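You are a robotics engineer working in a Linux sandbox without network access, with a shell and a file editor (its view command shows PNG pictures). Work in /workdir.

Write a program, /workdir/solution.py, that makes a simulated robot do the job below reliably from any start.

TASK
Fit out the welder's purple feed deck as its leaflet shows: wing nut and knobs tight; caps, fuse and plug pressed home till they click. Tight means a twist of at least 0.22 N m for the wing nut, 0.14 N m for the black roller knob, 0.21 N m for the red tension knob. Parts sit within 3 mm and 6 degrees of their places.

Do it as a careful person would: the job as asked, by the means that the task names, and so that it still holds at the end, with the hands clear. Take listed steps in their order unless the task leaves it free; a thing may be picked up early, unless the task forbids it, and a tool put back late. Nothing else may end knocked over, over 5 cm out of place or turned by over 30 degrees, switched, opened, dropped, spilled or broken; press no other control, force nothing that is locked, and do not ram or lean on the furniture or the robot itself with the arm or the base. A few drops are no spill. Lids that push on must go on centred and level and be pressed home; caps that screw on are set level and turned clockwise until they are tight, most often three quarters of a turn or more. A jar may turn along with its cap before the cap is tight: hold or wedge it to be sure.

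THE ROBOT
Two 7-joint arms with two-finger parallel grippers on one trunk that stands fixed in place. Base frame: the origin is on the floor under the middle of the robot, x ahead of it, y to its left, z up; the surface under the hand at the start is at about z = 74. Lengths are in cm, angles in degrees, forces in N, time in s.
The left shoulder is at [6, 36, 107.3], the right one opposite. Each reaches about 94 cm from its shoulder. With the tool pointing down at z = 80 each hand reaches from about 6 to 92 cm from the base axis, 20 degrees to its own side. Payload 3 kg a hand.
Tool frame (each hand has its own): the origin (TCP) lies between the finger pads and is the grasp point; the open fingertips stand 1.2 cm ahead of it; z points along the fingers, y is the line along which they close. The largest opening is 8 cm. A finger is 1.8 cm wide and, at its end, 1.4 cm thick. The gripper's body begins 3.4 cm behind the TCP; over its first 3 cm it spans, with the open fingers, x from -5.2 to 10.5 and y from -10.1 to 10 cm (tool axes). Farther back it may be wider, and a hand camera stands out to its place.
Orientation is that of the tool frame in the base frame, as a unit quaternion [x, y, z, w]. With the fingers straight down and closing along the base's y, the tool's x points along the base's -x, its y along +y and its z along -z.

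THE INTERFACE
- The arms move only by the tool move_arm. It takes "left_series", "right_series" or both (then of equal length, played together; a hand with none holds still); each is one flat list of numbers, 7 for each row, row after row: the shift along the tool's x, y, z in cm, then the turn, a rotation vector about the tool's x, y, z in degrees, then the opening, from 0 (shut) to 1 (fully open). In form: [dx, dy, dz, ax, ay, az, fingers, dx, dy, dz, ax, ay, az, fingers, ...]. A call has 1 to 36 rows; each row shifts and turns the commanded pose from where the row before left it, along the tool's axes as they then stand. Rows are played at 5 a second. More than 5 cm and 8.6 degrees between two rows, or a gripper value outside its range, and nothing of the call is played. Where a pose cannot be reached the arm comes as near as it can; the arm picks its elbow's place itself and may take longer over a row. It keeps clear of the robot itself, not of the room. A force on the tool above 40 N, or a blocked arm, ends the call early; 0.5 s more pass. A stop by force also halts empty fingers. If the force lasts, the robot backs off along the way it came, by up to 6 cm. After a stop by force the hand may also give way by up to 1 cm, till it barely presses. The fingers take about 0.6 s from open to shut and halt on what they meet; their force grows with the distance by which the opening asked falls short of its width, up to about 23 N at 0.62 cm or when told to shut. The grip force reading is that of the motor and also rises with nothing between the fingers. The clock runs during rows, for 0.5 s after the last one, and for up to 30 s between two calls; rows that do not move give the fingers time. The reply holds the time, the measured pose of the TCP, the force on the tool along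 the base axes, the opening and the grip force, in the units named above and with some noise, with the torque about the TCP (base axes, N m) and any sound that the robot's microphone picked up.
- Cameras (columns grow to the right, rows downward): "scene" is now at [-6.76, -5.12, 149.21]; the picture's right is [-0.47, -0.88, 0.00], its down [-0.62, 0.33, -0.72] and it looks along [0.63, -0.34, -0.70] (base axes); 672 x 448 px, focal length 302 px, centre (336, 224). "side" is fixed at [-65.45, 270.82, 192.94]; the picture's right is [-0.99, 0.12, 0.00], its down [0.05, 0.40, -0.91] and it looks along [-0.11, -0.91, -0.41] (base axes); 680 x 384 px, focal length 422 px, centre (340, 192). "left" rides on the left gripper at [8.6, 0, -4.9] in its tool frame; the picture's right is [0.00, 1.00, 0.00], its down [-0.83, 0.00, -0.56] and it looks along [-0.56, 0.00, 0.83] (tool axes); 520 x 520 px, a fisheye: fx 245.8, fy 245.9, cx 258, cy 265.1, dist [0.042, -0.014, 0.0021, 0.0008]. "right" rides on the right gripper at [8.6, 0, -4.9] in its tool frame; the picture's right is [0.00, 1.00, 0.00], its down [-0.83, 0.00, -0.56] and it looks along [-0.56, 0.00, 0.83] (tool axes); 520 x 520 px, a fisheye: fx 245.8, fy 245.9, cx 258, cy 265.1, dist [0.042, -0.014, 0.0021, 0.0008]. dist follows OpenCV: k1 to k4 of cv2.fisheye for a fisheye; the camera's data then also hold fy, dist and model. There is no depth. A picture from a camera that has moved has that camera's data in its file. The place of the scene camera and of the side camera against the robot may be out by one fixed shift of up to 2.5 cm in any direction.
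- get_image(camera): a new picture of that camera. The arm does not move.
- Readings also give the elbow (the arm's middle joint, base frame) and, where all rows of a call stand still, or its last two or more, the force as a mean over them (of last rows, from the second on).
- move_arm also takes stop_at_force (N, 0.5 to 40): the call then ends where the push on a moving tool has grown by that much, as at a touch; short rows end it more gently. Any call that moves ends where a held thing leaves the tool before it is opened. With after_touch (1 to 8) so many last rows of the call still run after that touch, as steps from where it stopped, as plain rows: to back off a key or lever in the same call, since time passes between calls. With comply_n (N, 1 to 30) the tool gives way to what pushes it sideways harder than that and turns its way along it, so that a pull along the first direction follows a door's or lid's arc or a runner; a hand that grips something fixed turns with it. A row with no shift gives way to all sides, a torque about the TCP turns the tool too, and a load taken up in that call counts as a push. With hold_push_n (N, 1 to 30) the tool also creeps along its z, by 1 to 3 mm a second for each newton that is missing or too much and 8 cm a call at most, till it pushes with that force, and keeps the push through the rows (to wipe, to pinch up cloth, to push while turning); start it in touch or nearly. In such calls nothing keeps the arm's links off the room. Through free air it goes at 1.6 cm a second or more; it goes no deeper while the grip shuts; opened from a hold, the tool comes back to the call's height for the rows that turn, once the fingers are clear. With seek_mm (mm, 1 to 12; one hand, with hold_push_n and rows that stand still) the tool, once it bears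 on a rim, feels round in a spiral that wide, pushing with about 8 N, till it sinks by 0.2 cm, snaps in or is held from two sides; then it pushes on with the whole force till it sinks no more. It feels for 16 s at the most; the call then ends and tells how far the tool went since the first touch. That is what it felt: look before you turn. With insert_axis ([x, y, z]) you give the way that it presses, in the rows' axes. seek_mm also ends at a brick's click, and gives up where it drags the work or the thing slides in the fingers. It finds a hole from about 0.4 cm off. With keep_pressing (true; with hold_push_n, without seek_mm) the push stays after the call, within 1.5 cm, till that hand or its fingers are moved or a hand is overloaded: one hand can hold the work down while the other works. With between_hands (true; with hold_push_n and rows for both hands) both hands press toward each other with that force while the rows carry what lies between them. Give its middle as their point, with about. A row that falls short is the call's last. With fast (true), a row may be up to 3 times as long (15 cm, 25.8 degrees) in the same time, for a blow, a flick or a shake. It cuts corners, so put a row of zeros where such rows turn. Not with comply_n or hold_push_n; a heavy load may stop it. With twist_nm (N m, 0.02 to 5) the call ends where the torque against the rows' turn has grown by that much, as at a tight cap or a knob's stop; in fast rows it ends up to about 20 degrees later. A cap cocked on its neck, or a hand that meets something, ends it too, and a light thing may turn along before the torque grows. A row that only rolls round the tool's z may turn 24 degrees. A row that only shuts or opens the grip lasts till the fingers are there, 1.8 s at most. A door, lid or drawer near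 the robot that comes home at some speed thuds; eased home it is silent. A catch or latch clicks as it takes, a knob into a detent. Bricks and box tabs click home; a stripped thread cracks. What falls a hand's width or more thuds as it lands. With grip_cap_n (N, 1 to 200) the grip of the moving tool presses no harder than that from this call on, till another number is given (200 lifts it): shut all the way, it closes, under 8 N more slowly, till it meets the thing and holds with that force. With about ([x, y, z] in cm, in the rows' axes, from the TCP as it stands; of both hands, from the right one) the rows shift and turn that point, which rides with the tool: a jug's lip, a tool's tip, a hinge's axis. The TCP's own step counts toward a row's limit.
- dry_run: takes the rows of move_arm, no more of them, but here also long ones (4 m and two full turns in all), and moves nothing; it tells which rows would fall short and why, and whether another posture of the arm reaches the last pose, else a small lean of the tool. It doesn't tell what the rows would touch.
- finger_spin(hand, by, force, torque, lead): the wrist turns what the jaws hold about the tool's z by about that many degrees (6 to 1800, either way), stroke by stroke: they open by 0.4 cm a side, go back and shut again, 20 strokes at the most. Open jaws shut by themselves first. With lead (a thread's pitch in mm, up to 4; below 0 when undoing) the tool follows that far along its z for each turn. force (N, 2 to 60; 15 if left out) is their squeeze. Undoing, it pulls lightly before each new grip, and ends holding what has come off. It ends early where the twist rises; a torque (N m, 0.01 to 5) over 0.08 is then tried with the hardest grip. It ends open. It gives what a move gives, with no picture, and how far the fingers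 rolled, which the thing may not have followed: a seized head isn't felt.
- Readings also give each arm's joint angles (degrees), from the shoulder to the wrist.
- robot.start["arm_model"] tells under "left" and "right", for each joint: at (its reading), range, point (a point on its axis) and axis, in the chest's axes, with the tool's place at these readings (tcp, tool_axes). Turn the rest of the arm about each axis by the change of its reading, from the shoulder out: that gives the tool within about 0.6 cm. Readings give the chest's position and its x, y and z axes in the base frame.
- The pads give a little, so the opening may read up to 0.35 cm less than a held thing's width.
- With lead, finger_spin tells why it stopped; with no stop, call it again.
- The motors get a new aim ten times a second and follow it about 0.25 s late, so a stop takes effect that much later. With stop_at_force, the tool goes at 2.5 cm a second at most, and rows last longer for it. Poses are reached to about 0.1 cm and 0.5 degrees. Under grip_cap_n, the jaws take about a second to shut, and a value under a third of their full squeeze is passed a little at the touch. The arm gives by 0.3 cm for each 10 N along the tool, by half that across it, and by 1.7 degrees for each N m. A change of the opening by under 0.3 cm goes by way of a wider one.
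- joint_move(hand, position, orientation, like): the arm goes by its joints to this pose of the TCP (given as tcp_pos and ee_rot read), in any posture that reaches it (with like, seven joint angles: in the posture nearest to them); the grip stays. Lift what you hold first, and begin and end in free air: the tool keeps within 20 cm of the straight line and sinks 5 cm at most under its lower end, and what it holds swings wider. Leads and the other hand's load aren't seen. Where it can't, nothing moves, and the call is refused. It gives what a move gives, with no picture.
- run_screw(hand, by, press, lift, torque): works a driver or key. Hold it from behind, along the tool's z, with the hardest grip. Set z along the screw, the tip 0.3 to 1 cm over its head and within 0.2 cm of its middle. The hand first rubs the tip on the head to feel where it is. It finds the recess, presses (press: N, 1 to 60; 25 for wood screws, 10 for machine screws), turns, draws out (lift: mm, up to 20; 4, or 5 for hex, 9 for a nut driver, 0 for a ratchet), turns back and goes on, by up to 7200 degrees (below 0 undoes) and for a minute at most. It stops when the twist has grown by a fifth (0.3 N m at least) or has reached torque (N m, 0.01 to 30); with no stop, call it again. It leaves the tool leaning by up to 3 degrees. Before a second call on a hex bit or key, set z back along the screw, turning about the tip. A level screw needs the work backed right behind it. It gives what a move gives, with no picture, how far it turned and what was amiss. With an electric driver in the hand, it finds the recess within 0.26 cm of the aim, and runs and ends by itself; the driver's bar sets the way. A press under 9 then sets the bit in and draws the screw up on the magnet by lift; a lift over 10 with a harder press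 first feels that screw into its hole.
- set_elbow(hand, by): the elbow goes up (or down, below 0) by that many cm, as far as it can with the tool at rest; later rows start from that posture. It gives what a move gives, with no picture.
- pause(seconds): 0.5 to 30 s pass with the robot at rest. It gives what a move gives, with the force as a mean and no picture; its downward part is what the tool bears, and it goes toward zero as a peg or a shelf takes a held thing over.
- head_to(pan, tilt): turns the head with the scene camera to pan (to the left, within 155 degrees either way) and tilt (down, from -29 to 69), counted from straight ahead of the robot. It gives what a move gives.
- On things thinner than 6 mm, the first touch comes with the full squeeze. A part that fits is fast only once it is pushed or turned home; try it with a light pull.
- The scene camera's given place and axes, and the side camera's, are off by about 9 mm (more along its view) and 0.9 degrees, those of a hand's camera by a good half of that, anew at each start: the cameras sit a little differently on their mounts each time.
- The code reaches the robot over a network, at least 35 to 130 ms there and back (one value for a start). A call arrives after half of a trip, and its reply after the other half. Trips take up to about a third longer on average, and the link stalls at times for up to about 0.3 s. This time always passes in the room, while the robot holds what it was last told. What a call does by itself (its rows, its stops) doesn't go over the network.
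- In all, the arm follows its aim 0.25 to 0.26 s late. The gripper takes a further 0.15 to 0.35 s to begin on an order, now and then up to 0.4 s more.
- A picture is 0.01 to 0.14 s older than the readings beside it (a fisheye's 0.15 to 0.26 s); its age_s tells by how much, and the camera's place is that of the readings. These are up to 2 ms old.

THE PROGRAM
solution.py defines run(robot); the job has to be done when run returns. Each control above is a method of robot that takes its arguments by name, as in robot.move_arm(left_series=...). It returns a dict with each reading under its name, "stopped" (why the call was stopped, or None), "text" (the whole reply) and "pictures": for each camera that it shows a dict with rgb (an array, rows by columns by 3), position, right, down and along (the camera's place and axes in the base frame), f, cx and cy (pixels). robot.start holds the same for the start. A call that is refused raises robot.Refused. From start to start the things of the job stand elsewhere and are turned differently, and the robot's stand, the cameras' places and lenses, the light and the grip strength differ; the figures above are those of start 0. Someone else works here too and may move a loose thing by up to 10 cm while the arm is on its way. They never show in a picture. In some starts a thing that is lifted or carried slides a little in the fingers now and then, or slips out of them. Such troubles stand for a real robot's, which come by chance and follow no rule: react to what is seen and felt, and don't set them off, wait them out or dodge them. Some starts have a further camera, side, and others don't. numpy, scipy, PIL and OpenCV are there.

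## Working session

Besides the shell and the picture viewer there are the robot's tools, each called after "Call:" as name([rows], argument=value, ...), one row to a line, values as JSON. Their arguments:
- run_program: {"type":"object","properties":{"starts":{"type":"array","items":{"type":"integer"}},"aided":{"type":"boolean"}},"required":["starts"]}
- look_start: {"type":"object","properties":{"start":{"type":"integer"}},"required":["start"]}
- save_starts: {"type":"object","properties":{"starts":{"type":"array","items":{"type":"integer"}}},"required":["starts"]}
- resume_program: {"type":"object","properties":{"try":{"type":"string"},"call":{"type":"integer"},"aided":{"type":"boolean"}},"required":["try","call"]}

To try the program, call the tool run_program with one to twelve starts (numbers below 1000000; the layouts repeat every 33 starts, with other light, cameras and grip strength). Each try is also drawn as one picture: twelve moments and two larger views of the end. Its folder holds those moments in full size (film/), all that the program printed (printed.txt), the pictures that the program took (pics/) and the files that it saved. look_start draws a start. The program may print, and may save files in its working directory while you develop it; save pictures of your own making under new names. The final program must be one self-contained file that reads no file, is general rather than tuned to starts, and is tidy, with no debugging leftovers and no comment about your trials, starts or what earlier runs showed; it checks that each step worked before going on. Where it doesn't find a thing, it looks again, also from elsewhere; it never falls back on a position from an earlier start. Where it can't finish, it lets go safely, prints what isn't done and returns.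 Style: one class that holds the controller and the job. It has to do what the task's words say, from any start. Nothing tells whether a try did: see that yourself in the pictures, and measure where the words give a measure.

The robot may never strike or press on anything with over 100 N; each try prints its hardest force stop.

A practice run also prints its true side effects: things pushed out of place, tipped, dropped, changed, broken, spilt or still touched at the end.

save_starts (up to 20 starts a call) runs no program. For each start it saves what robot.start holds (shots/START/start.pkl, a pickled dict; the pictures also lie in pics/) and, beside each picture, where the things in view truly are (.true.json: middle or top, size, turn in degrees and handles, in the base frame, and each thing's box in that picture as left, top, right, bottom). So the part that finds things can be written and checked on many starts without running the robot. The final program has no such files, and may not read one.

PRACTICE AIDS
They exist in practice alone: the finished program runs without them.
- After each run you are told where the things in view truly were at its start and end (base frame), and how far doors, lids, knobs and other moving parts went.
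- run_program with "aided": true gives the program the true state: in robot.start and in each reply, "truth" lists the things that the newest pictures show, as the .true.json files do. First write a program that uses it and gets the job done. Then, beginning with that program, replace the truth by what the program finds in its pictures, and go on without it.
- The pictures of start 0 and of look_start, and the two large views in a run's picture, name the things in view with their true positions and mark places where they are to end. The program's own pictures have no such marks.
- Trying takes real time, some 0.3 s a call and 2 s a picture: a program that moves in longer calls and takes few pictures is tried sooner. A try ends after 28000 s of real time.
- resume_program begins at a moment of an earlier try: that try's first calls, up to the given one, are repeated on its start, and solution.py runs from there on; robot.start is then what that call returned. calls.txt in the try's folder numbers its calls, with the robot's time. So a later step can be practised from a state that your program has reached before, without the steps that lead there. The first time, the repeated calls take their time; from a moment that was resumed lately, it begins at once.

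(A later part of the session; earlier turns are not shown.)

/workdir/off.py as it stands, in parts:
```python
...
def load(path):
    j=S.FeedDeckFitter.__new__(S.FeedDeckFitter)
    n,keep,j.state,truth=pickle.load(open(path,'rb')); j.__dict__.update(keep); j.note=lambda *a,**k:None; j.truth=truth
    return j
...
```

View /workdir/v/a.png

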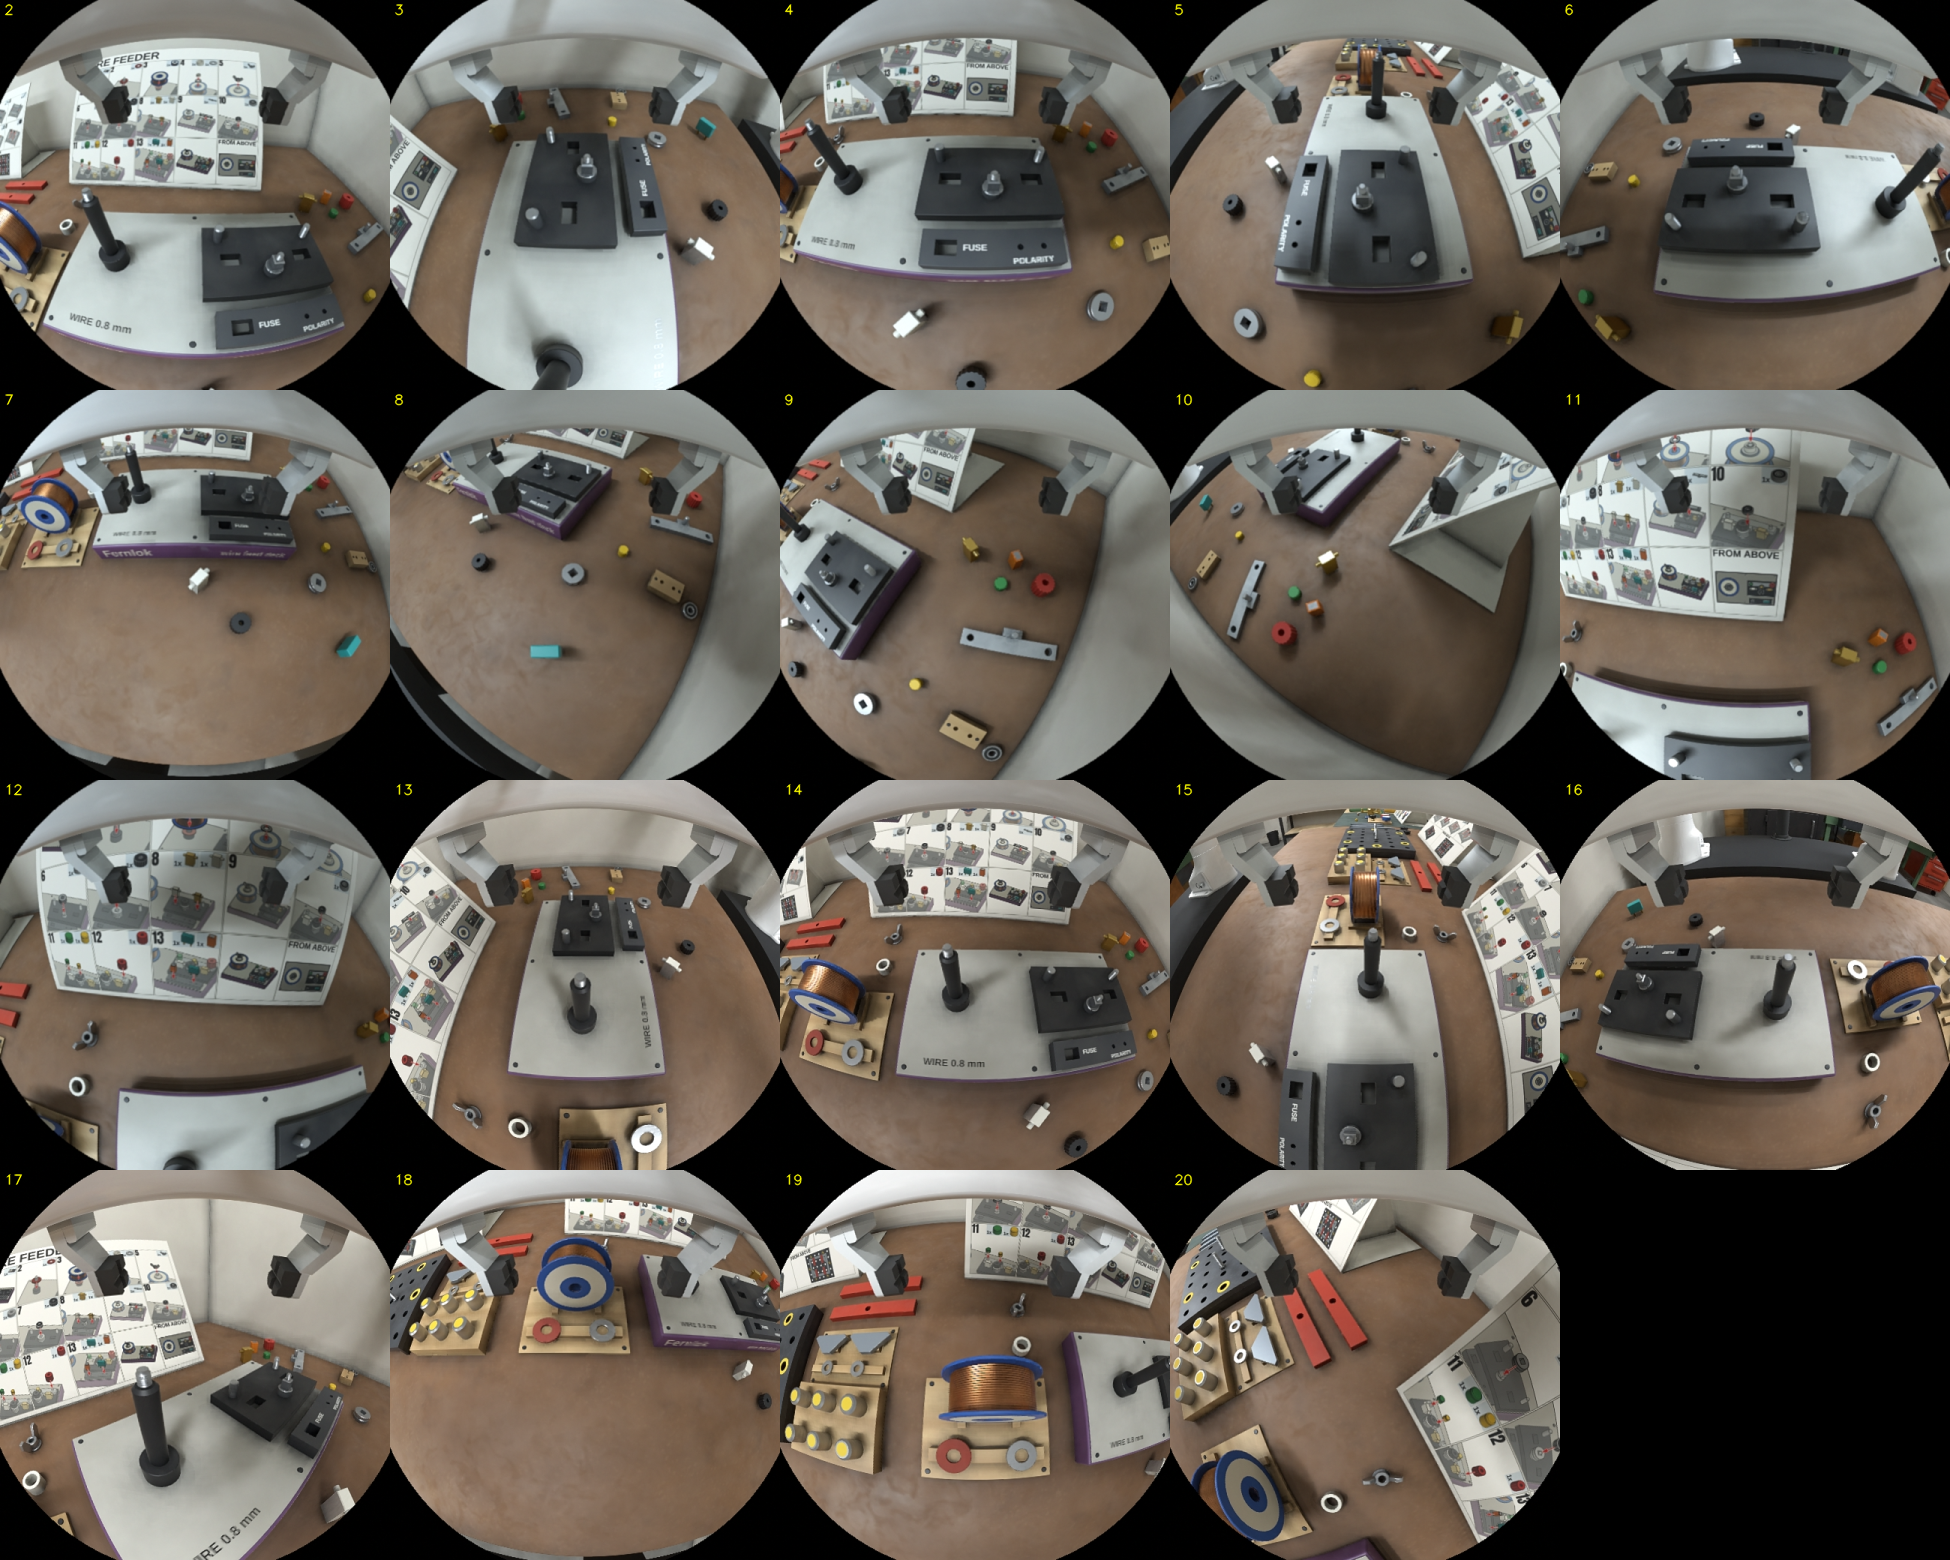

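Call:
run_program(starts=[0,1,3,4,5,6,7,8,9,10,11,12], aided=true)

```text
start 0: the program ran to its end; ended at 99 s after 61 calls; force stops 0; side effects: none; picture: runs/019_start0/film.png
truly, at the start (base frame, cm): brake washer middle [58.2, -1.5, 75.5], turned -90.0 degrees; blue wire spool middle [64.3, -5.5, 79.5], turned -90.0 degrees; spool washer middle [58.2, -9.0, 75.5], turned -90.0 degrees; spool collar middle [77.0, -16.7, 74.7], turned -9.0 degrees; drive roller middle [41.4, -62.4, 74.6], turned 101.0 degrees; inlet guide middle [48.0, -25.6, 75.6], turned 41.0 degrees; outlet guide middle [48.2, -55.0, 75.6], turned -150.0 degrees; pressure arm middle [68.2, -55.5, 75.3], turned -91.0 degrees; idler bearing middle [77.5, -47.8, 74.4], turned -38.0 degrees; wing nut middle [70.9, -8.1, 75.2], turned 57.0 degrees; black roller knob middle [50.9, -49.0, 74.9], turned -81.0 degrees; yellow bearing cap middle [63.1, -49.9, 74.6], turned -176.0 degrees; green pivot cap middle [74.6, -54.5, 74.6], turned -170.0 degrees; red tension knob middle [52.9, -62.6, 75.3], turned -44.0 degrees; orange fuse middle [77.8, -65.2, 75.3], turned -35.0 degrees; polarity plug middle [91.5, -54.1, 75.8], turned 25.0 degrees
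truly, at the end (base frame, cm): brake washer middle [58.2, -1.5, 75.5], turned -90.0 degrees; blue wire spool middle [64.3, -5.5, 79.5], turned -90.0 degrees; spool washer middle [58.2, -9.0, 75.5], turned -90.0 degrees; spool collar middle [77.0, -16.7, 74.7], turned -9.0 degrees; drive roller middle [41.4, -62.4, 74.6], turned 101.0 degrees; inlet guide middle [48.0, -25.6, 75.6], turned 41.0 degrees; outlet guide middle [48.2, -55.0, 75.6], turned -150.0 degrees; pressure arm middle [68.2, -55.5, 75.3], turned -91.0 degrees; idler bearing middle [77.5, -47.8, 74.4], turned -38.0 degrees; wing nut middle [70.9, -8.1, 75.2], turned 57.0 degrees; black roller knob middle [50.9, -49.0, 74.9], turned -81.0 degrees; green pivot cap middle [74.6, -54.5, 74.6], turned -170.0 degrees; red tension knob middle [52.9, -62.6, 75.3], turned -44.0 degrees; orange fuse middle [77.8, -65.2, 75.3], turned -35.0 degrees; polarity plug middle [91.5, -54.1, 75.8], turned 25.0 degrees; corner gusset middle [72.3, 11.8, 75.6], turned -90.0 degrees
/workdir/runs/019_start0 True

start 1: the program ran to its end; ended at 108 s after 64 calls; force stops 0; side effects: none; picture: runs/019_start1/film.png
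truly, at the start (base frame, cm): brake washer middle [58.2, 13.5, 75.5], turned -90.0 degrees; blue wire spool middle [64.3, 9.5, 79.5], turned -90.0 degrees; spool washer middle [58.2, 6.0, 75.5], turned -90.0 degrees; spool collar middle [50.6, -5.9, 74.7], turned -174.0 degrees; drive roller middle [47.5, -43.2, 74.6], turned -128.0 degrees; inlet guide middle [79.1, -35.4, 75.6], turned -81.0 degrees; outlet guide middle [61.8, -40.6, 75.6], turned -32.0 degrees; pressure arm middle [71.4, -39.7, 75.3], turned -90.0 degrees; idler bearing middle [64.3, -46.7, 74.4], turned -35.0 degrees; wing nut middle [42.8, 5.9, 75.2], turned 95.0 degrees; black roller knob middle [91.5, -38.5, 74.9], turned -127.0 degrees; yellow bearing cap middle [78.0, -28.3, 74.6], turned 47.0 degrees; green pivot cap middle [47.2, -24.1, 74.6], turned -40.0 degrees; red tension knob middle [54.3, -44.0, 75.3], turned 14.0 degrees; orange fuse middle [65.6, -51.3, 75.3], turned 4.0 degrees; polarity plug middle [77.2, -48.4, 75.8], turned 117.0 degrees
truly, at the end (base frame, cm): brake washer middle [58.2, 13.5, 75.5], turned -90.0 degrees; blue wire spool middle [64.3, 9.5, 79.5], turned -90.0 degrees; spool washer middle [58.2, 6.0, 75.5], turned -90.0 degrees; spool collar middle [50.6, -5.9, 74.7], turned -174.0 degrees; drive roller middle [47.5, -43.2, 74.6], turned -128.0 degrees; inlet guide middle [79.1, -35.4, 75.6], turned -81.0 degrees; outlet guide middle [61.8, -40.6, 75.6], turned -32.0 degrees; pressure arm middle [71.4, -39.7, 75.3], turned -90.0 degrees; idler bearing middle [64.3, -46.7, 74.4], turned -35.0 degrees; wing nut middle [42.8, 5.9, 75.2], turned 95.0 degrees; black roller knob middle [91.5, -38.5, 74.9], turned -127.0 degrees; green pivot cap middle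 [47.2, -24.1, 74.6], turned -40.0 degrees; red tension knob middle [54.3, -44.0, 75.3], turned 14.0 degrees; orange fuse middle [65.6, -51.3, 75.3], turned 4.0 degrees; polarity plug middle [77.2, -48.4, 75.8], turned 117.0 degrees; corner gusset middle [72.3, 26.8, 75.6], turned -90.0 degrees
/workdir/runs/019_start1 True

start 3: the program ran to its end; ended at 110 s after 62 calls; force stops 0; side effects: none; picture: runs/019_start3/film.png
truly, at the start (base frame, cm): brake washer middle [63.2, 8.5, 75.5], turned -90.0 degrees; blue wire spool middle [69.3, 4.5, 79.5], turned -90.0 degrees; spool washer middle [63.0, 2.4, 75.5], turned -89.0 degrees; spool collar middle [81.0, 5.7, 74.7], turned -126.0 degrees; drive roller middle [78.5, -48.6, 74.6], turned 37.0 degrees; inlet guide middle [53.4, -9.9, 75.6], turned 156.0 degrees; outlet guide middle [89.9, -50.0, 75.6], turned -49.0 degrees; pressure arm middle [66.9, -43.1, 75.3], turned -171.0 degrees; idler bearing middle [49.8, -30.5, 74.4], turned 52.0 degrees; wing nut middle [77.8, 0.7, 75.2], turned -6.0 degrees; black roller knob middle [82.3, -23.2, 74.9], turned -47.0 degrees; yellow bearing cap middle [50.0, -39.4, 74.6], turned 97.0 degrees; green pivot cap middle [81.1, -37.5, 74.6], turned 11.0 degrees; red tension knob middle [78.1, -55.2, 75.3], turned 147.0 degrees; orange fuse middle [57.9, -38.2, 75.3], turned 140.0 degrees; polarity plug middle [49.7, -49.9, 75.8], turned -170.0 degrees
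truly, at the end (base frame, cm): brake washer middle [63.2, 8.5, 75.5], turned -90.0 degrees; blue wire spool middle [69.3, 4.5, 79.5], turned -90.0 degrees; spool washer middle [63.0, 2.4, 75.5], turned -89.0 degrees; spool collar middle [81.0, 5.7, 74.7], turned -126.0 degrees; drive roller middle [78.5, -48.6, 74.6], turned 37.0 degrees; inlet guide middle [53.4, -9.9, 75.6], turned 156.0 degrees; outlet guide middle [89.9, -50.0, 75.6], turned -49.0 degrees; pressure arm middle [66.9, -43.1, 75.3], turned -171.0 degrees; idler bearing middle [49.8, -30.5, 74.4], turned 52.0 degrees; wing nut middle [77.8, 0.7, 75.2], turned -6.0 degrees; black roller knob middle [82.3, -23.2, 74.9], turned -47.0 degrees; yellow bearing cap middle [50.0, -39.4, 74.6], turned 97.0 degrees; red tension knob middle [78.1, -55.2, 75.3], turned 147.0 degrees; orange fuse middle [57.9, -38.2, 75.3], turned 140.0 degrees; polarity plug middle [49.7, -49.9, 75.8], turned -170.0 degrees; corner gusset middle [77.3, 21.8, 75.6], turned -90.0 degrees
/workdir/runs/019_start3 True

start 4: the program ran to its end; ended at 108 s after 63 calls; force stops 0; side effects: none; picture: runs/019_start4/film.png
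truly, at the start (base frame, cm): brake washer middle [58.2, 3.5, 75.5], turned -90.0 degrees; blue wire spool middle [64.3, -0.5, 79.5], turned -90.0 degrees; spool washer middle [57.6, -3.7, 75.5], turned -92.0 degrees; spool collar middle [74.1, -4.5, 74.7], turned -118.0 degrees; drive roller middle [45.3, -48.6, 74.6], turned 13.0 degrees; inlet guide middle [67.8, -53.9, 75.6], turned -70.0 degrees; outlet guide middle [80.7, -33.4, 75.6], turned -108.0 degrees; pressure arm middle [86.2, -58.5, 75.3], turned -25.0 degrees; idler bearing middle [81.2, -26.8, 74.4], turned -16.0 degrees; wing nut middle [81.1, -9.1, 75.2], turned -99.0 degrees; black roller knob middle [74.3, -48.9, 74.9], turned -17.0 degrees; yellow bearing cap middle [63.5, -49.7, 74.6], turned -82.0 degrees; green pivot cap middle [80.9, -40.5, 74.6], turned 169.0 degrees; red tension knob middle [45.7, -22.6, 75.3], turned 101.0 degrees; orange fuse middle [74.9, -43.4, 75.3], turned 90.0 degrees; polarity plug middle [59.4, -46.0, 75.8], turned 53.0 degrees
truly, at the end (base frame, cm): brake washer middle [58.2, 3.5, 75.5], turned -90.0 degrees; blue wire spool middle [64.3, -0.5, 79.5], turned -90.0 degrees; spool washer middle [57.6, -3.7, 75.5], turned -92.0 degrees; spool collar middle [74.1, -4.5, 74.7], turned -118.0 degrees; drive roller middle [45.3, -48.6, 74.6], turned 13.0 degrees; inlet guide middle [67.8, -53.9, 75.6], turned -70.0 degrees; outlet guide middle [80.7, -33.4, 75.6], turned -108.0 degrees; pressure arm middle [86.2, -58.5, 75.3], turned -25.0 degrees; idler bearing middle [81.2, -26.8, 74.4], turned -16.0 degrees; wing nut middle [81.1, -9.1, 75.2], turned -99.0 degrees; black roller knob middle [74.3, -48.9, 74.9], turned -17.0 degrees; yellow bearing cap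 middle [63.5, -49.7, 74.6], turned -82.0 degrees; red tension knob middle [45.7, -22.6, 75.3], turned 101.0 degrees; orange fuse middle [74.9, -43.4, 75.3], turned 90.0 degrees; polarity plug middle [59.4, -46.0, 75.8], turned 53.0 degrees; corner gusset middle [72.3, 16.8, 75.6], turned -90.0 degrees
/workdir/runs/019_start4 True

start 5: the program ran to its end; ended at 108 s after 64 calls; force stops 0; side effects: none; picture: runs/019_start5/film.png
truly, at the start (base frame, cm): brake washer middle [53.2, 8.5, 75.5], turned -90.0 degrees; blue wire spool middle [59.3, 4.5, 79.5], turned -90.0 degrees; spool washer middle [52.6, 0.6, 75.5], turned -88.0 degrees; spool collar middle [68.3, -1.7, 74.7], turned -123.0 degrees; drive roller middle [43.4, -16.1, 74.6], turned -126.0 degrees; inlet guide middle [32.6, -33.5, 75.6], turned -88.0 degrees; outlet guide middle [68.9, -55.3, 75.6], turned -64.0 degrees; pressure arm middle [65.3, -42.2, 75.3], turned -19.0 degrees; idler bearing middle [76.5, -47.3, 74.4], turned -135.0 degrees; wing nut middle [39.9, 8.6, 75.2], turned -148.0 degrees; black roller knob middle [38.9, -49.5, 74.9], turned 118.0 degrees; yellow bearing cap middle [45.2, -34.5, 74.6], turned -142.0 degrees; green pivot cap middle [40.0, -42.6, 74.6], turned 32.0 degrees; red tension knob middle [73.9, -34.1, 75.3], turned -177.0 degrees; orange fuse middle [87.0, -40.2, 75.3], turned 99.0 degrees; polarity plug middle [50.7, -48.2, 75.8], turned 58.0 degrees
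truly, at the end (base frame, cm): brake washer middle [53.2, 8.5, 75.5], turned -90.0 degrees; blue wire spool middle [59.3, 4.5, 79.5], turned -90.0 degrees; spool washer middle [52.6, 0.6, 75.5], turned -88.0 degrees; spool collar middle [68.3, -1.7, 74.7], turned -123.0 degrees; drive roller middle [43.4, -16.1, 74.6], turned -126.0 degrees; inlet guide middle [32.6, -33.5, 75.6], turned -88.0 degrees; outlet guide middle [68.9, -55.3, 75.6], turned -64.0 degrees; pressure arm middle [65.3, -42.2, 75.3], turned -19.0 degrees; idler bearing middle [76.5, -47.3, 74.4], turned -135.0 degrees; wing nut middle [39.9, 8.6, 75.2], turned -148.0 degrees; black roller knob middle [38.9, -49.5, 74.9], turned 118.0 degrees; yellow bearing cap middle [45.2, -34.5, 74.6], turned -142.0 degrees; green pivot cap middle [40.0, -42.6, 74.6], turned 32.0 degrees; red tension knob middle [73.9, -34.1, 75.3], turned -177.0 degrees; orange fuse middle [87.0, -40.2, 75.3], turned 99.0 degrees; polarity plug middle [50.7, -48.2, 75.8], turned 58.0 degrees
/workdir/runs/019_start5 True

start 6: the program ran to its end; ended at 99 s after 62 calls; force stops 0; side effects: none; picture: runs/019_start6/film.png
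truly, at the start (base frame, cm): brake washer middle [53.2, 8.5, 75.5], turned -90.0 degrees; blue wire spool middle [59.3, 4.5, 79.5], turned -90.0 degrees; spool washer middle [52.9, 0.7, 75.5], turned -94.0 degrees; spool collar middle [80.3, 4.7, 74.7], turned 55.0 degrees; drive roller middle [73.9, -29.8, 74.6], turned 13.0 degrees; inlet guide middle [72.2, -50.1, 75.6], turned 57.0 degrees; outlet guide middle [81.9, -48.8, 75.6], turned -97.0 degrees; pressure arm middle [41.3, -30.6, 75.3], turned -73.0 degrees; idler bearing middle [69.1, -40.5, 74.4], turned 73.0 degrees; wing nut middle [67.8, 12.6, 75.2], turned -137.0 degrees; black roller knob middle [32.5, -35.3, 74.9], turned 85.0 degrees; yellow bearing cap middle [80.1, -40.7, 74.6], turned -110.0 degrees; green pivot cap middle [44.6, -47.4, 74.6], turned 12.0 degrees; red tension knob middle [62.1, -45.7, 75.3], turned -90.0 degrees; orange fuse middle [48.6, -23.7, 75.3], turned 100.0 degrees; polarity plug middle [58.4, -41.8, 75.8], turned -175.0 degrees
truly, at the end (base frame, cm): brake washer middle [53.2, 8.5, 75.5], turned -90.0 degrees; blue wire spool middle [59.3, 4.5, 79.5], turned -90.0 degrees; spool washer middle [52.9, 0.7, 75.5], turned -94.0 degrees; spool collar middle [80.3, 4.7, 74.7], turned 55.0 degrees; drive roller middle [73.9, -29.8, 74.6], turned 13.0 degrees; inlet guide middle [72.2, -50.1, 75.6], turned 57.0 degrees; outlet guide middle [81.9, -48.8, 75.6], turned -97.0 degrees; pressure arm middle [41.3, -30.6, 75.3], turned -73.0 degrees; idler bearing middle [69.1, -40.5, 74.4], turned 73.0 degrees; wing nut middle [67.8, 12.6, 75.2], turned -137.0 degrees; black roller knob middle [32.5, -35.3, 74.9], turned 85.0 degrees; green pivot cap middle [44.6, -47.4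, 74.6], turned 12.0 degrees; red tension knob middle [62.1, -45.7, 75.3], turned -90.0 degrees; orange fuse middle [48.6, -23.7, 75.3], turned 100.0 degrees; polarity plug middle [58.4, -41.8, 75.8], turned -175.0 degrees; clamp bar middle [79.7, 24.3, 74.6], turned 0.0 degrees
/workdir/runs/019_start6 True

start 7: the program ran to its end; ended at 100 s after 62 calls; force stops 0; side effects: none; picture: runs/019_start7/film.png
truly, at the start (base frame, cm): brake washer middle [52.8, 8.1, 75.5], turned -89.0 degrees; blue wire spool middle [59.3, 4.5, 79.5], turned -90.0 degrees; spool washer middle [53.3, 2.2, 75.5], turned -90.0 degrees; spool collar middle [75.2, -28.4, 74.7], turned 46.0 degrees; drive roller middle [42.5, -17.5, 74.6], turned 156.0 degrees; inlet guide middle [75.6, -45.6, 75.6], turned -86.0 degrees; outlet guide middle [83.0, -56.7, 75.6], turned -113.0 degrees; pressure arm middle [38.9, -26.7, 75.3], turned 3.0 degrees; idler bearing middle [73.5, -35.9, 74.4], turned -45.0 degrees; wing nut middle [78.5, 4.5, 75.2], turned 54.0 degrees; black roller knob middle [41.0, -43.2, 74.9], turned -140.0 degrees; yellow bearing cap middle [65.0, -58.1, 74.6], turned 12.0 degrees; green pivot cap middle [47.0, -53.4, 74.6], turned -77.0 degrees; red tension knob middle [54.1, -44.9, 75.3], turned -102.0 degrees; orange fuse middle [46.4, -38.3, 75.3], turned 123.0 degrees; polarity plug middle [78.3, -51.1, 75.8], turned -177.0 degrees
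truly, at the end (base frame, cm): brake washer middle [52.8, 8.1, 75.5], turned -89.0 degrees; blue wire spool middle [59.3, 4.5, 79.5], turned -90.0 degrees; spool washer middle [53.3, 2.2, 75.5], turned -90.0 degrees; spool collar middle [75.2, -28.4, 74.7], turned 46.0 degrees; drive roller middle [42.5, -17.5, 74.6], turned 156.0 degrees; inlet guide middle [75.6, -45.6, 75.6], turned -86.0 degrees; outlet guide middle [83.0, -56.7, 75.6], turned -113.0 degrees; pressure arm middle [38.9, -26.7, 75.3], turned 3.0 degrees; idler bearing middle [73.5, -35.9, 74.4], turned -45.0 degrees; wing nut middle [78.5, 4.5, 75.2], turned 54.0 degrees; black roller knob middle [41.0, -43.2, 74.9], turned -140.0 degrees; green pivot cap middle [47.0, -53.4, 74.6], turned -77.0 degrees; red tension knob middle [54.1, -44.9, 75.3], turned -102.0 degrees; orange fuse middle [46.4, -38.3, 75.3], turned 123.0 degrees; polarity plug middle [78.3, -51.1, 75.8], turned -177.0 degrees; clamp bar middle [79.7, 24.3, 74.6], turned 0.0 degrees
/workdir/runs/019_start7 True

start 8: the program ran to its end; ended at 101 s after 61 calls; force stops 0; side effects: none; picture: runs/019_start8/film.png
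truly, at the start (base frame, cm): brake washer middle [58.2, -1.5, 75.5], turned -90.0 degrees; blue wire spool middle [64.3, -5.5, 79.5], turned -90.0 degrees; spool washer middle [58.2, -9.0, 75.5], turned -90.0 degrees; spool collar middle [80.2, -26.5, 74.7], turned 58.0 degrees; drive roller middle [49.4, -47.0, 74.6], turned -44.0 degrees; inlet guide middle [81.9, -63.9, 75.6], turned -9.0 degrees; outlet guide middle [42.0, -52.5, 75.6], turned -35.0 degrees; pressure arm middle [69.2, -61.4, 75.3], turned 104.0 degrees; idler bearing middle [81.7, -47.6, 74.4], turned 121.0 degrees; wing nut middle [77.7, -34.0, 75.2], turned 120.0 degrees; black roller knob middle [80.9, -42.6, 74.9], turned 89.0 degrees; yellow bearing cap middle [63.6, -60.3, 74.6], turned -71.0 degrees; green pivot cap middle [60.3, -50.4, 74.6], turned 112.0 degrees; red tension knob middle [56.1, -57.0, 75.3], turned -60.0 degrees; orange fuse middle [76.9, -65.7, 75.3], turned -22.0 degrees; polarity plug middle [71.5, -48.2, 75.8], turned -162.0 degrees
truly, at the end (base frame, cm): brake washer middle [58.2, -1.5, 75.5], turned -90.0 degrees; blue wire spool middle [64.3, -5.5, 79.5], turned -90.0 degrees; spool washer middle [58.2, -9.0, 75.5], turned -90.0 degrees; spool collar middle [80.2, -26.5, 74.7], turned 58.0 degrees; drive roller middle [49.4, -47.0, 74.6], turned -44.0 degrees; outlet guide middle [42.0, -52.5, 75.6], turned -35.0 degrees; pressure arm middle [69.2, -61.4, 75.3], turned 104.0 degrees; idler bearing middle [81.7, -47.6, 74.4], turned 121.0 degrees; wing nut middle [77.7, -34.0, 75.2], turned 120.0 degrees; black roller knob middle [80.9, -42.6, 74.9], turned 89.0 degrees; green pivot cap middle [60.3, -50.4, 74.6], turned 112.0 degrees; red tension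 knob middle [56.1, -57.0, 75.3], turned -60.0 degrees; orange fuse middle [76.9, -65.7, 75.3], turned -22.0 degrees; polarity plug middle [71.5, -48.2, 75.8], turned -162.0 degrees; corner gusset middle [72.3, 11.8, 75.6], turned -90.0 degrees; clamp bar middle [79.2, 14.3, 74.6], turned 0.0 degrees
/workdir/runs/019_start8 True

start 9: the program ran to its end; ended at 98 s after 62 calls; force stops 0; side effects: none; picture: runs/019_start9/film.png
truly, at the start (base frame, cm): brake washer middle [53.2, 8.5, 75.5], turned -90.0 degrees; blue wire spool middle [59.3, 4.5, 79.5], turned -90.0 degrees; spool washer middle [53.2, 1.7, 75.5], turned -88.0 degrees; spool collar middle [46.8, -15.7, 74.7], turned -38.0 degrees; drive roller middle [39.9, -29.0, 74.6], turned 162.0 degrees; inlet guide middle [71.8, -10.2, 75.6], turned 73.0 degrees; outlet guide middle [86.9, -41.4, 75.6], turned -69.0 degrees; pressure arm middle [70.3, -48.5, 75.3], turned -101.0 degrees; idler bearing middle [41.9, -16.0, 74.4], turned -177.0 degrees; wing nut middle [73.3, 3.3, 75.2], turned -118.0 degrees; black roller knob middle [68.8, -38.9, 74.9], turned 69.0 degrees; yellow bearing cap middle [71.4, -23.8, 74.6], turned 125.0 degrees; green pivot cap middle [94.3, -40.7, 74.6], turned 109.0 degrees; red tension knob middle [72.6, -16.5, 75.3], turned -36.0 degrees; orange fuse middle [44.7, -31.3, 75.3], turned -70.0 degrees; polarity plug middle [76.2, -28.0, 75.8], turned -81.0 degrees
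truly, at the end (base frame, cm): brake washer middle [53.2, 8.5, 75.5], turned -90.0 degrees; blue wire spool middle [59.3, 4.5, 79.5], turned -90.0 degrees; spool washer middle [53.2, 1.7, 75.5], turned -88.0 degrees; spool collar middle [46.8, -15.7, 74.7], turned -38.0 degrees; drive roller middle [39.9, -29.0, 74.6], turned 162.0 degrees; inlet guide middle [71.8, -10.2, 75.6], turned 73.0 degrees; outlet guide middle [86.9, -41.4, 75.6], turned -69.0 degrees; pressure arm middle [70.3, -48.5, 75.3], turned -101.0 degrees; idler bearing middle [41.9, -16.0, 74.4], turned -177.0 degrees; wing nut middle [73.3, 3.3, 75.2], turned -118.0 degrees; black roller knob middle [68.8, -38.9, 74.9], turned 69.0 degrees; red tension knob middle [72.6, -16.5, 75.3], turned -36.0 degrees; orange fuse middle [44.7, -31.3, 75.3], turned -70.0 degrees; polarity plug middle [76.2, -28.0, 75.8], turned -81.0 degrees; clamp bar middle [79.7, 24.3, 74.6], turned 0.0 degrees; clamp bar middle [74.2, 24.3, 74.6], turned 0.0 degrees
/workdir/runs/019_start9 True

start 10: the program ran to its end; ended at 107 s after 62 calls; force stops 0; side effects: none; picture: runs/019_start10/film.png
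truly, at the start (base frame, cm): brake washer middle [63.2, 8.6, 75.5], turned -92.0 degrees; blue wire spool middle [69.3, 4.5, 79.5], turned -90.0 degrees; spool washer middle [62.7, 0.6, 75.5], turned -90.0 degrees; spool collar middle [54.5, -11.2, 74.7], turned 35.0 degrees; drive roller middle [55.2, -32.9, 74.6], turned 26.0 degrees; inlet guide middle [71.1, -53.8, 75.6], turned -121.0 degrees; outlet guide middle [67.1, -48.2, 75.6], turned 137.0 degrees; pressure arm middle [81.8, -33.7, 75.3], turned -87.0 degrees; idler bearing middle [72.2, -39.8, 74.4], turned 142.0 degrees; wing nut middle [48.0, -8.6, 75.2], turned 110.0 degrees; black roller knob middle [44.5, -41.1, 74.9], turned -59.0 degrees; yellow bearing cap middle [65.5, -53.9, 74.6], turned 8.0 degrees; green pivot cap middle [82.5, -24.1, 74.6], turned -162.0 degrees; red tension knob middle [85.7, -44.5, 75.3], turned 154.0 degrees; orange fuse middle [81.6, -53.2, 75.3], turned -26.0 degrees; polarity plug middle [93.7, -45.3, 75.8], turned 116.0 degrees
truly, at the end (base frame, cm): brake washer middle [63.2, 8.6, 75.5], turned -92.0 degrees; blue wire spool middle [69.3, 4.5, 79.5], turned -90.0 degrees; spool washer middle [62.7, 0.6, 75.5], turned -90.0 degrees; spool collar middle [54.5, -11.2, 74.7], turned 35.0 degrees; drive roller middle [55.2, -32.9, 74.6], turned 26.0 degrees; inlet guide middle [71.1, -53.8, 75.6], turned -121.0 degrees; outlet guide middle [67.1, -48.2, 75.6], turned 137.0 degrees; pressure arm middle [81.8, -33.7, 75.3], turned -87.0 degrees; idler bearing middle [72.2, -39.8, 74.4], turned 142.0 degrees; wing nut middle [48.0, -8.6, 75.2], turned 110.0 degrees; black roller knob middle [44.5, -41.1, 74.9], turned -59.0 degrees; green pivot cap middle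 [82.5, -24.1, 74.6], turned -162.0 degrees; red tension knob middle [85.7, -44.5, 75.3], turned 154.0 degrees; orange fuse middle [81.6, -53.2, 75.3], turned -26.0 degrees; polarity plug middle [93.7, -45.3, 75.8], turned 116.0 degrees; corner gusset middle [77.3, 21.8, 75.6], turned -90.0 degrees
/workdir/runs/019_start10 True

start 11: the program ran to its end; ended at 102 s after 62 calls; force stops 0; side effects: none; picture: runs/019_start11/film.png
truly, at the start (base frame, cm): brake washer middle [53.2, 8.5, 75.5], turned -90.0 degrees; blue wire spool middle [59.3, 4.5, 79.5], turned -90.0 degrees; spool washer middle [53.5, 1.7, 75.5], turned -93.0 degrees; spool collar middle [73.1, -21.8, 74.7], turned 58.0 degrees; drive roller middle [36.8, -51.5, 74.6], turned 178.0 degrees; inlet guide middle [36.5, -33.3, 75.6], turned -166.0 degrees; outlet guide middle [72.6, -50.6, 75.6], turned 163.0 degrees; pressure arm middle [75.1, -35.3, 75.3], turned -86.0 degrees; idler bearing middle [84.0, -45.3, 74.4], turned 152.0 degrees; wing nut middle [69.5, 9.6, 75.2], turned 110.0 degrees; black roller knob middle [58.3, -49.4, 74.9], turned 51.0 degrees; yellow bearing cap middle [46.1, -44.9, 74.6], turned -171.0 degrees; green pivot cap middle [67.4, -46.3, 74.6], turned -128.0 degrees; red tension knob middle [81.7, -35.5, 75.3], turned 117.0 degrees; orange fuse middle [46.5, -40.5, 75.3], turned -40.0 degrees; polarity plug middle [40.8, -28.7, 75.8], turned -179.0 degrees
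truly, at the end (base frame, cm): brake washer middle [53.2, 8.5, 75.5], turned -90.0 degrees; blue wire spool middle [59.3, 4.5, 79.5], turned -90.0 degrees; spool washer middle [53.5, 1.7, 75.5], turned -93.0 degrees; spool collar middle [73.1, -21.8, 74.7], turned 58.0 degrees; drive roller middle [36.8, -51.5, 74.6], turned 178.0 degrees; inlet guide middle [36.5, -33.3, 75.6], turned -166.0 degrees; outlet guide middle [72.6, -50.6, 75.6], turned 163.0 degrees; pressure arm middle [75.1, -35.3, 75.3], turned -86.0 degrees; idler bearing middle [84.0, -45.3, 74.4], turned 152.0 degrees; wing nut middle [69.5, 9.6, 75.2], turned 110.0 degrees; black roller knob middle [58.3, -49.4, 74.9], turned 51.0 degrees; yellow bearing cap middle [46.1, -44.9, 74.6], turned -171.0 degrees; green pivot cap middle [67.4, -46.3, 74.6], turned -128.0 degrees; red tension knob middle [81.7, -35.5, 75.3], turned 117.0 degrees; orange fuse middle [46.5, -40.5, 75.3], turned -40.0 degrees; polarity plug middle [40.8, -28.7, 75.8], turned -179.0 degrees
/workdir/runs/019_start11 True

start 12: the program ran to its end; ended at 103 s after 62 calls; force stops 0; side effects: none; picture: runs/019_start12/film.png
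truly, at the start (base frame, cm): brake washer middle [58.2, 13.5, 75.5], turned -90.0 degrees; blue wire spool middle [64.3, 9.5, 79.5], turned -90.0 degrees; spool washer middle [58.7, 6.5, 75.5], turned -90.0 degrees; spool collar middle [51.9, 4.7, 74.7], turned -49.0 degrees; drive roller middle [57.3, -34.3, 74.6], turned -11.0 degrees; inlet guide middle [57.7, -50.3, 75.6], turned -6.0 degrees; outlet guide middle [82.5, -39.9, 75.6], turned -96.0 degrees; pressure arm middle [48.6, -19.5, 75.3], turned -78.0 degrees; idler bearing middle [82.3, -13.2, 74.4], turned -144.0 degrees; wing nut middle [80.8, 8.0, 75.2], turned 48.0 degrees; black roller knob middle [76.3, -40.3, 74.9], turned -167.0 degrees; yellow bearing cap middle [68.9, -38.1, 74.6], turned 9.0 degrees; green pivot cap middle [70.9, -50.1, 74.6], turned -100.0 degrees; red tension knob middle [75.3, -47.6, 75.3], turned -71.0 degrees; orange fuse middle [76.4, -30.5, 75.3], turned 76.0 degrees; polarity plug middle [63.9, -35.1, 75.8], turned 67.0 degrees
truly, at the end (base frame, cm): brake washer middle [58.2, 13.5, 75.5], turned -90.0 degrees; blue wire spool middle [64.3, 9.5, 79.5], turned -90.0 degrees; spool washer middle [58.7, 6.5, 75.5], turned -90.0 degrees; spool collar middle [51.9, 4.7, 74.7], turned -49.0 degrees; drive roller middle [57.3, -34.3, 74.6], turned -11.0 degrees; inlet guide middle [57.7, -50.3, 75.6], turned -6.0 degrees; outlet guide middle [82.5, -39.9, 75.6], turned -96.0 degrees; pressure arm middle [48.6, -19.5, 75.3], turned -78.0 degrees; idler bearing middle [82.3, -13.2, 74.4], turned -144.0 degrees; wing nut middle [80.8, 8.0, 75.2], turned 48.0 degrees; black roller knob middle [76.3, -40.3, 74.9], turned -167.0 degrees; green pivot cap middle [70.9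, -50.1, 74.6], turned -100.0 degrees; red tension knob middle [75.3, -47.6, 75.3], turned -71.0 degrees; orange fuse middle [76.4, -30.5, 75.3], turned 76.0 degrees; polarity plug middle [63.9, -35.1, 75.8], turned 67.0 degrees; corner gusset middle [72.3, 26.8, 75.6], turned -90.0 degrees
/workdir/runs/019_start12 True
```

```bash
cd /workdir && grep -h "leaflet\|deck" runs/019_start*/log.txt | grep -v "^\[0\]" | cut -c1-80 | awk 'NR%2==0' ; grep -hi "sound\|thud" runs/01[3-6]*/replies.txt | cut -c1-300 | head -5; python3 - <<'E'
import pickle
s=pickle.load(open('/workdir/shots/1/start.pkl','rb'))
print([k for k in s]); print(s['arm_model']['right']['range'])
E
```

```text
[61] 99.1 leaflet [19.42  5.81] -6.09 0.77 edge 18.40
[64] 107.4 leaflet [24.33 73.36] 0.17 0.76 edge 18.40
[62] 107.1 leaflet [24.2  72.91] 0.21 0.75 edge 18.40
[62] 102.0 leaflet [24.33 73.13] -0.00 0.76 edge 18.40
[62] 102.7 leaflet [22.17 -5.84] 2.60 0.76 edge 18.40
[62] 109.5 leaflet [24.18 72.94] 0.24 0.76 edge 18.40
[63] 108.2 leaflet [24.17 72.96] 0.24 0.78 edge 18.40
[64] 107.4 leaflet [24.15 73.01] 0.32 0.77 edge 18.40
[62] 99.4 leaflet [23.17  1.22] 0.57 0.78 edge 18.40
[62] 100.0 leaflet [24.34 73.33] -0.03 0.74 edge 18.40
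[61] 100.8 leaflet [24.17 73.15] 0.18 0.77 edge 18.40
[62] 97.7 leaflet [20.78 13.88] -0.50 0.69 edge 18.40
['stopped', 'text', 'time', 'left_tcp_pos', 'left_ee_rot', 'left_contact_force', 'left_ft_torque', 'left_width', 'left_finger_force', 'left_joint angles', 'left_elbow', 'right_tcp_pos', 'right_ee_rot', 'right_contact_force', 'right_ft_torque', 'right_width', 'right_finger_force', 'right_joint angles', 'right_elbow', 'chest position', 'chest axes', 'head pan, tilt', 'pictures', 'arm_model']
[[-164.0, 164.0], [-99.0, 99.0], [-164.0, 164.0], [6.0, 174.0], [-164.0, 164.0], [-33.0, 179.0], [-209.0, 119.0]]
```

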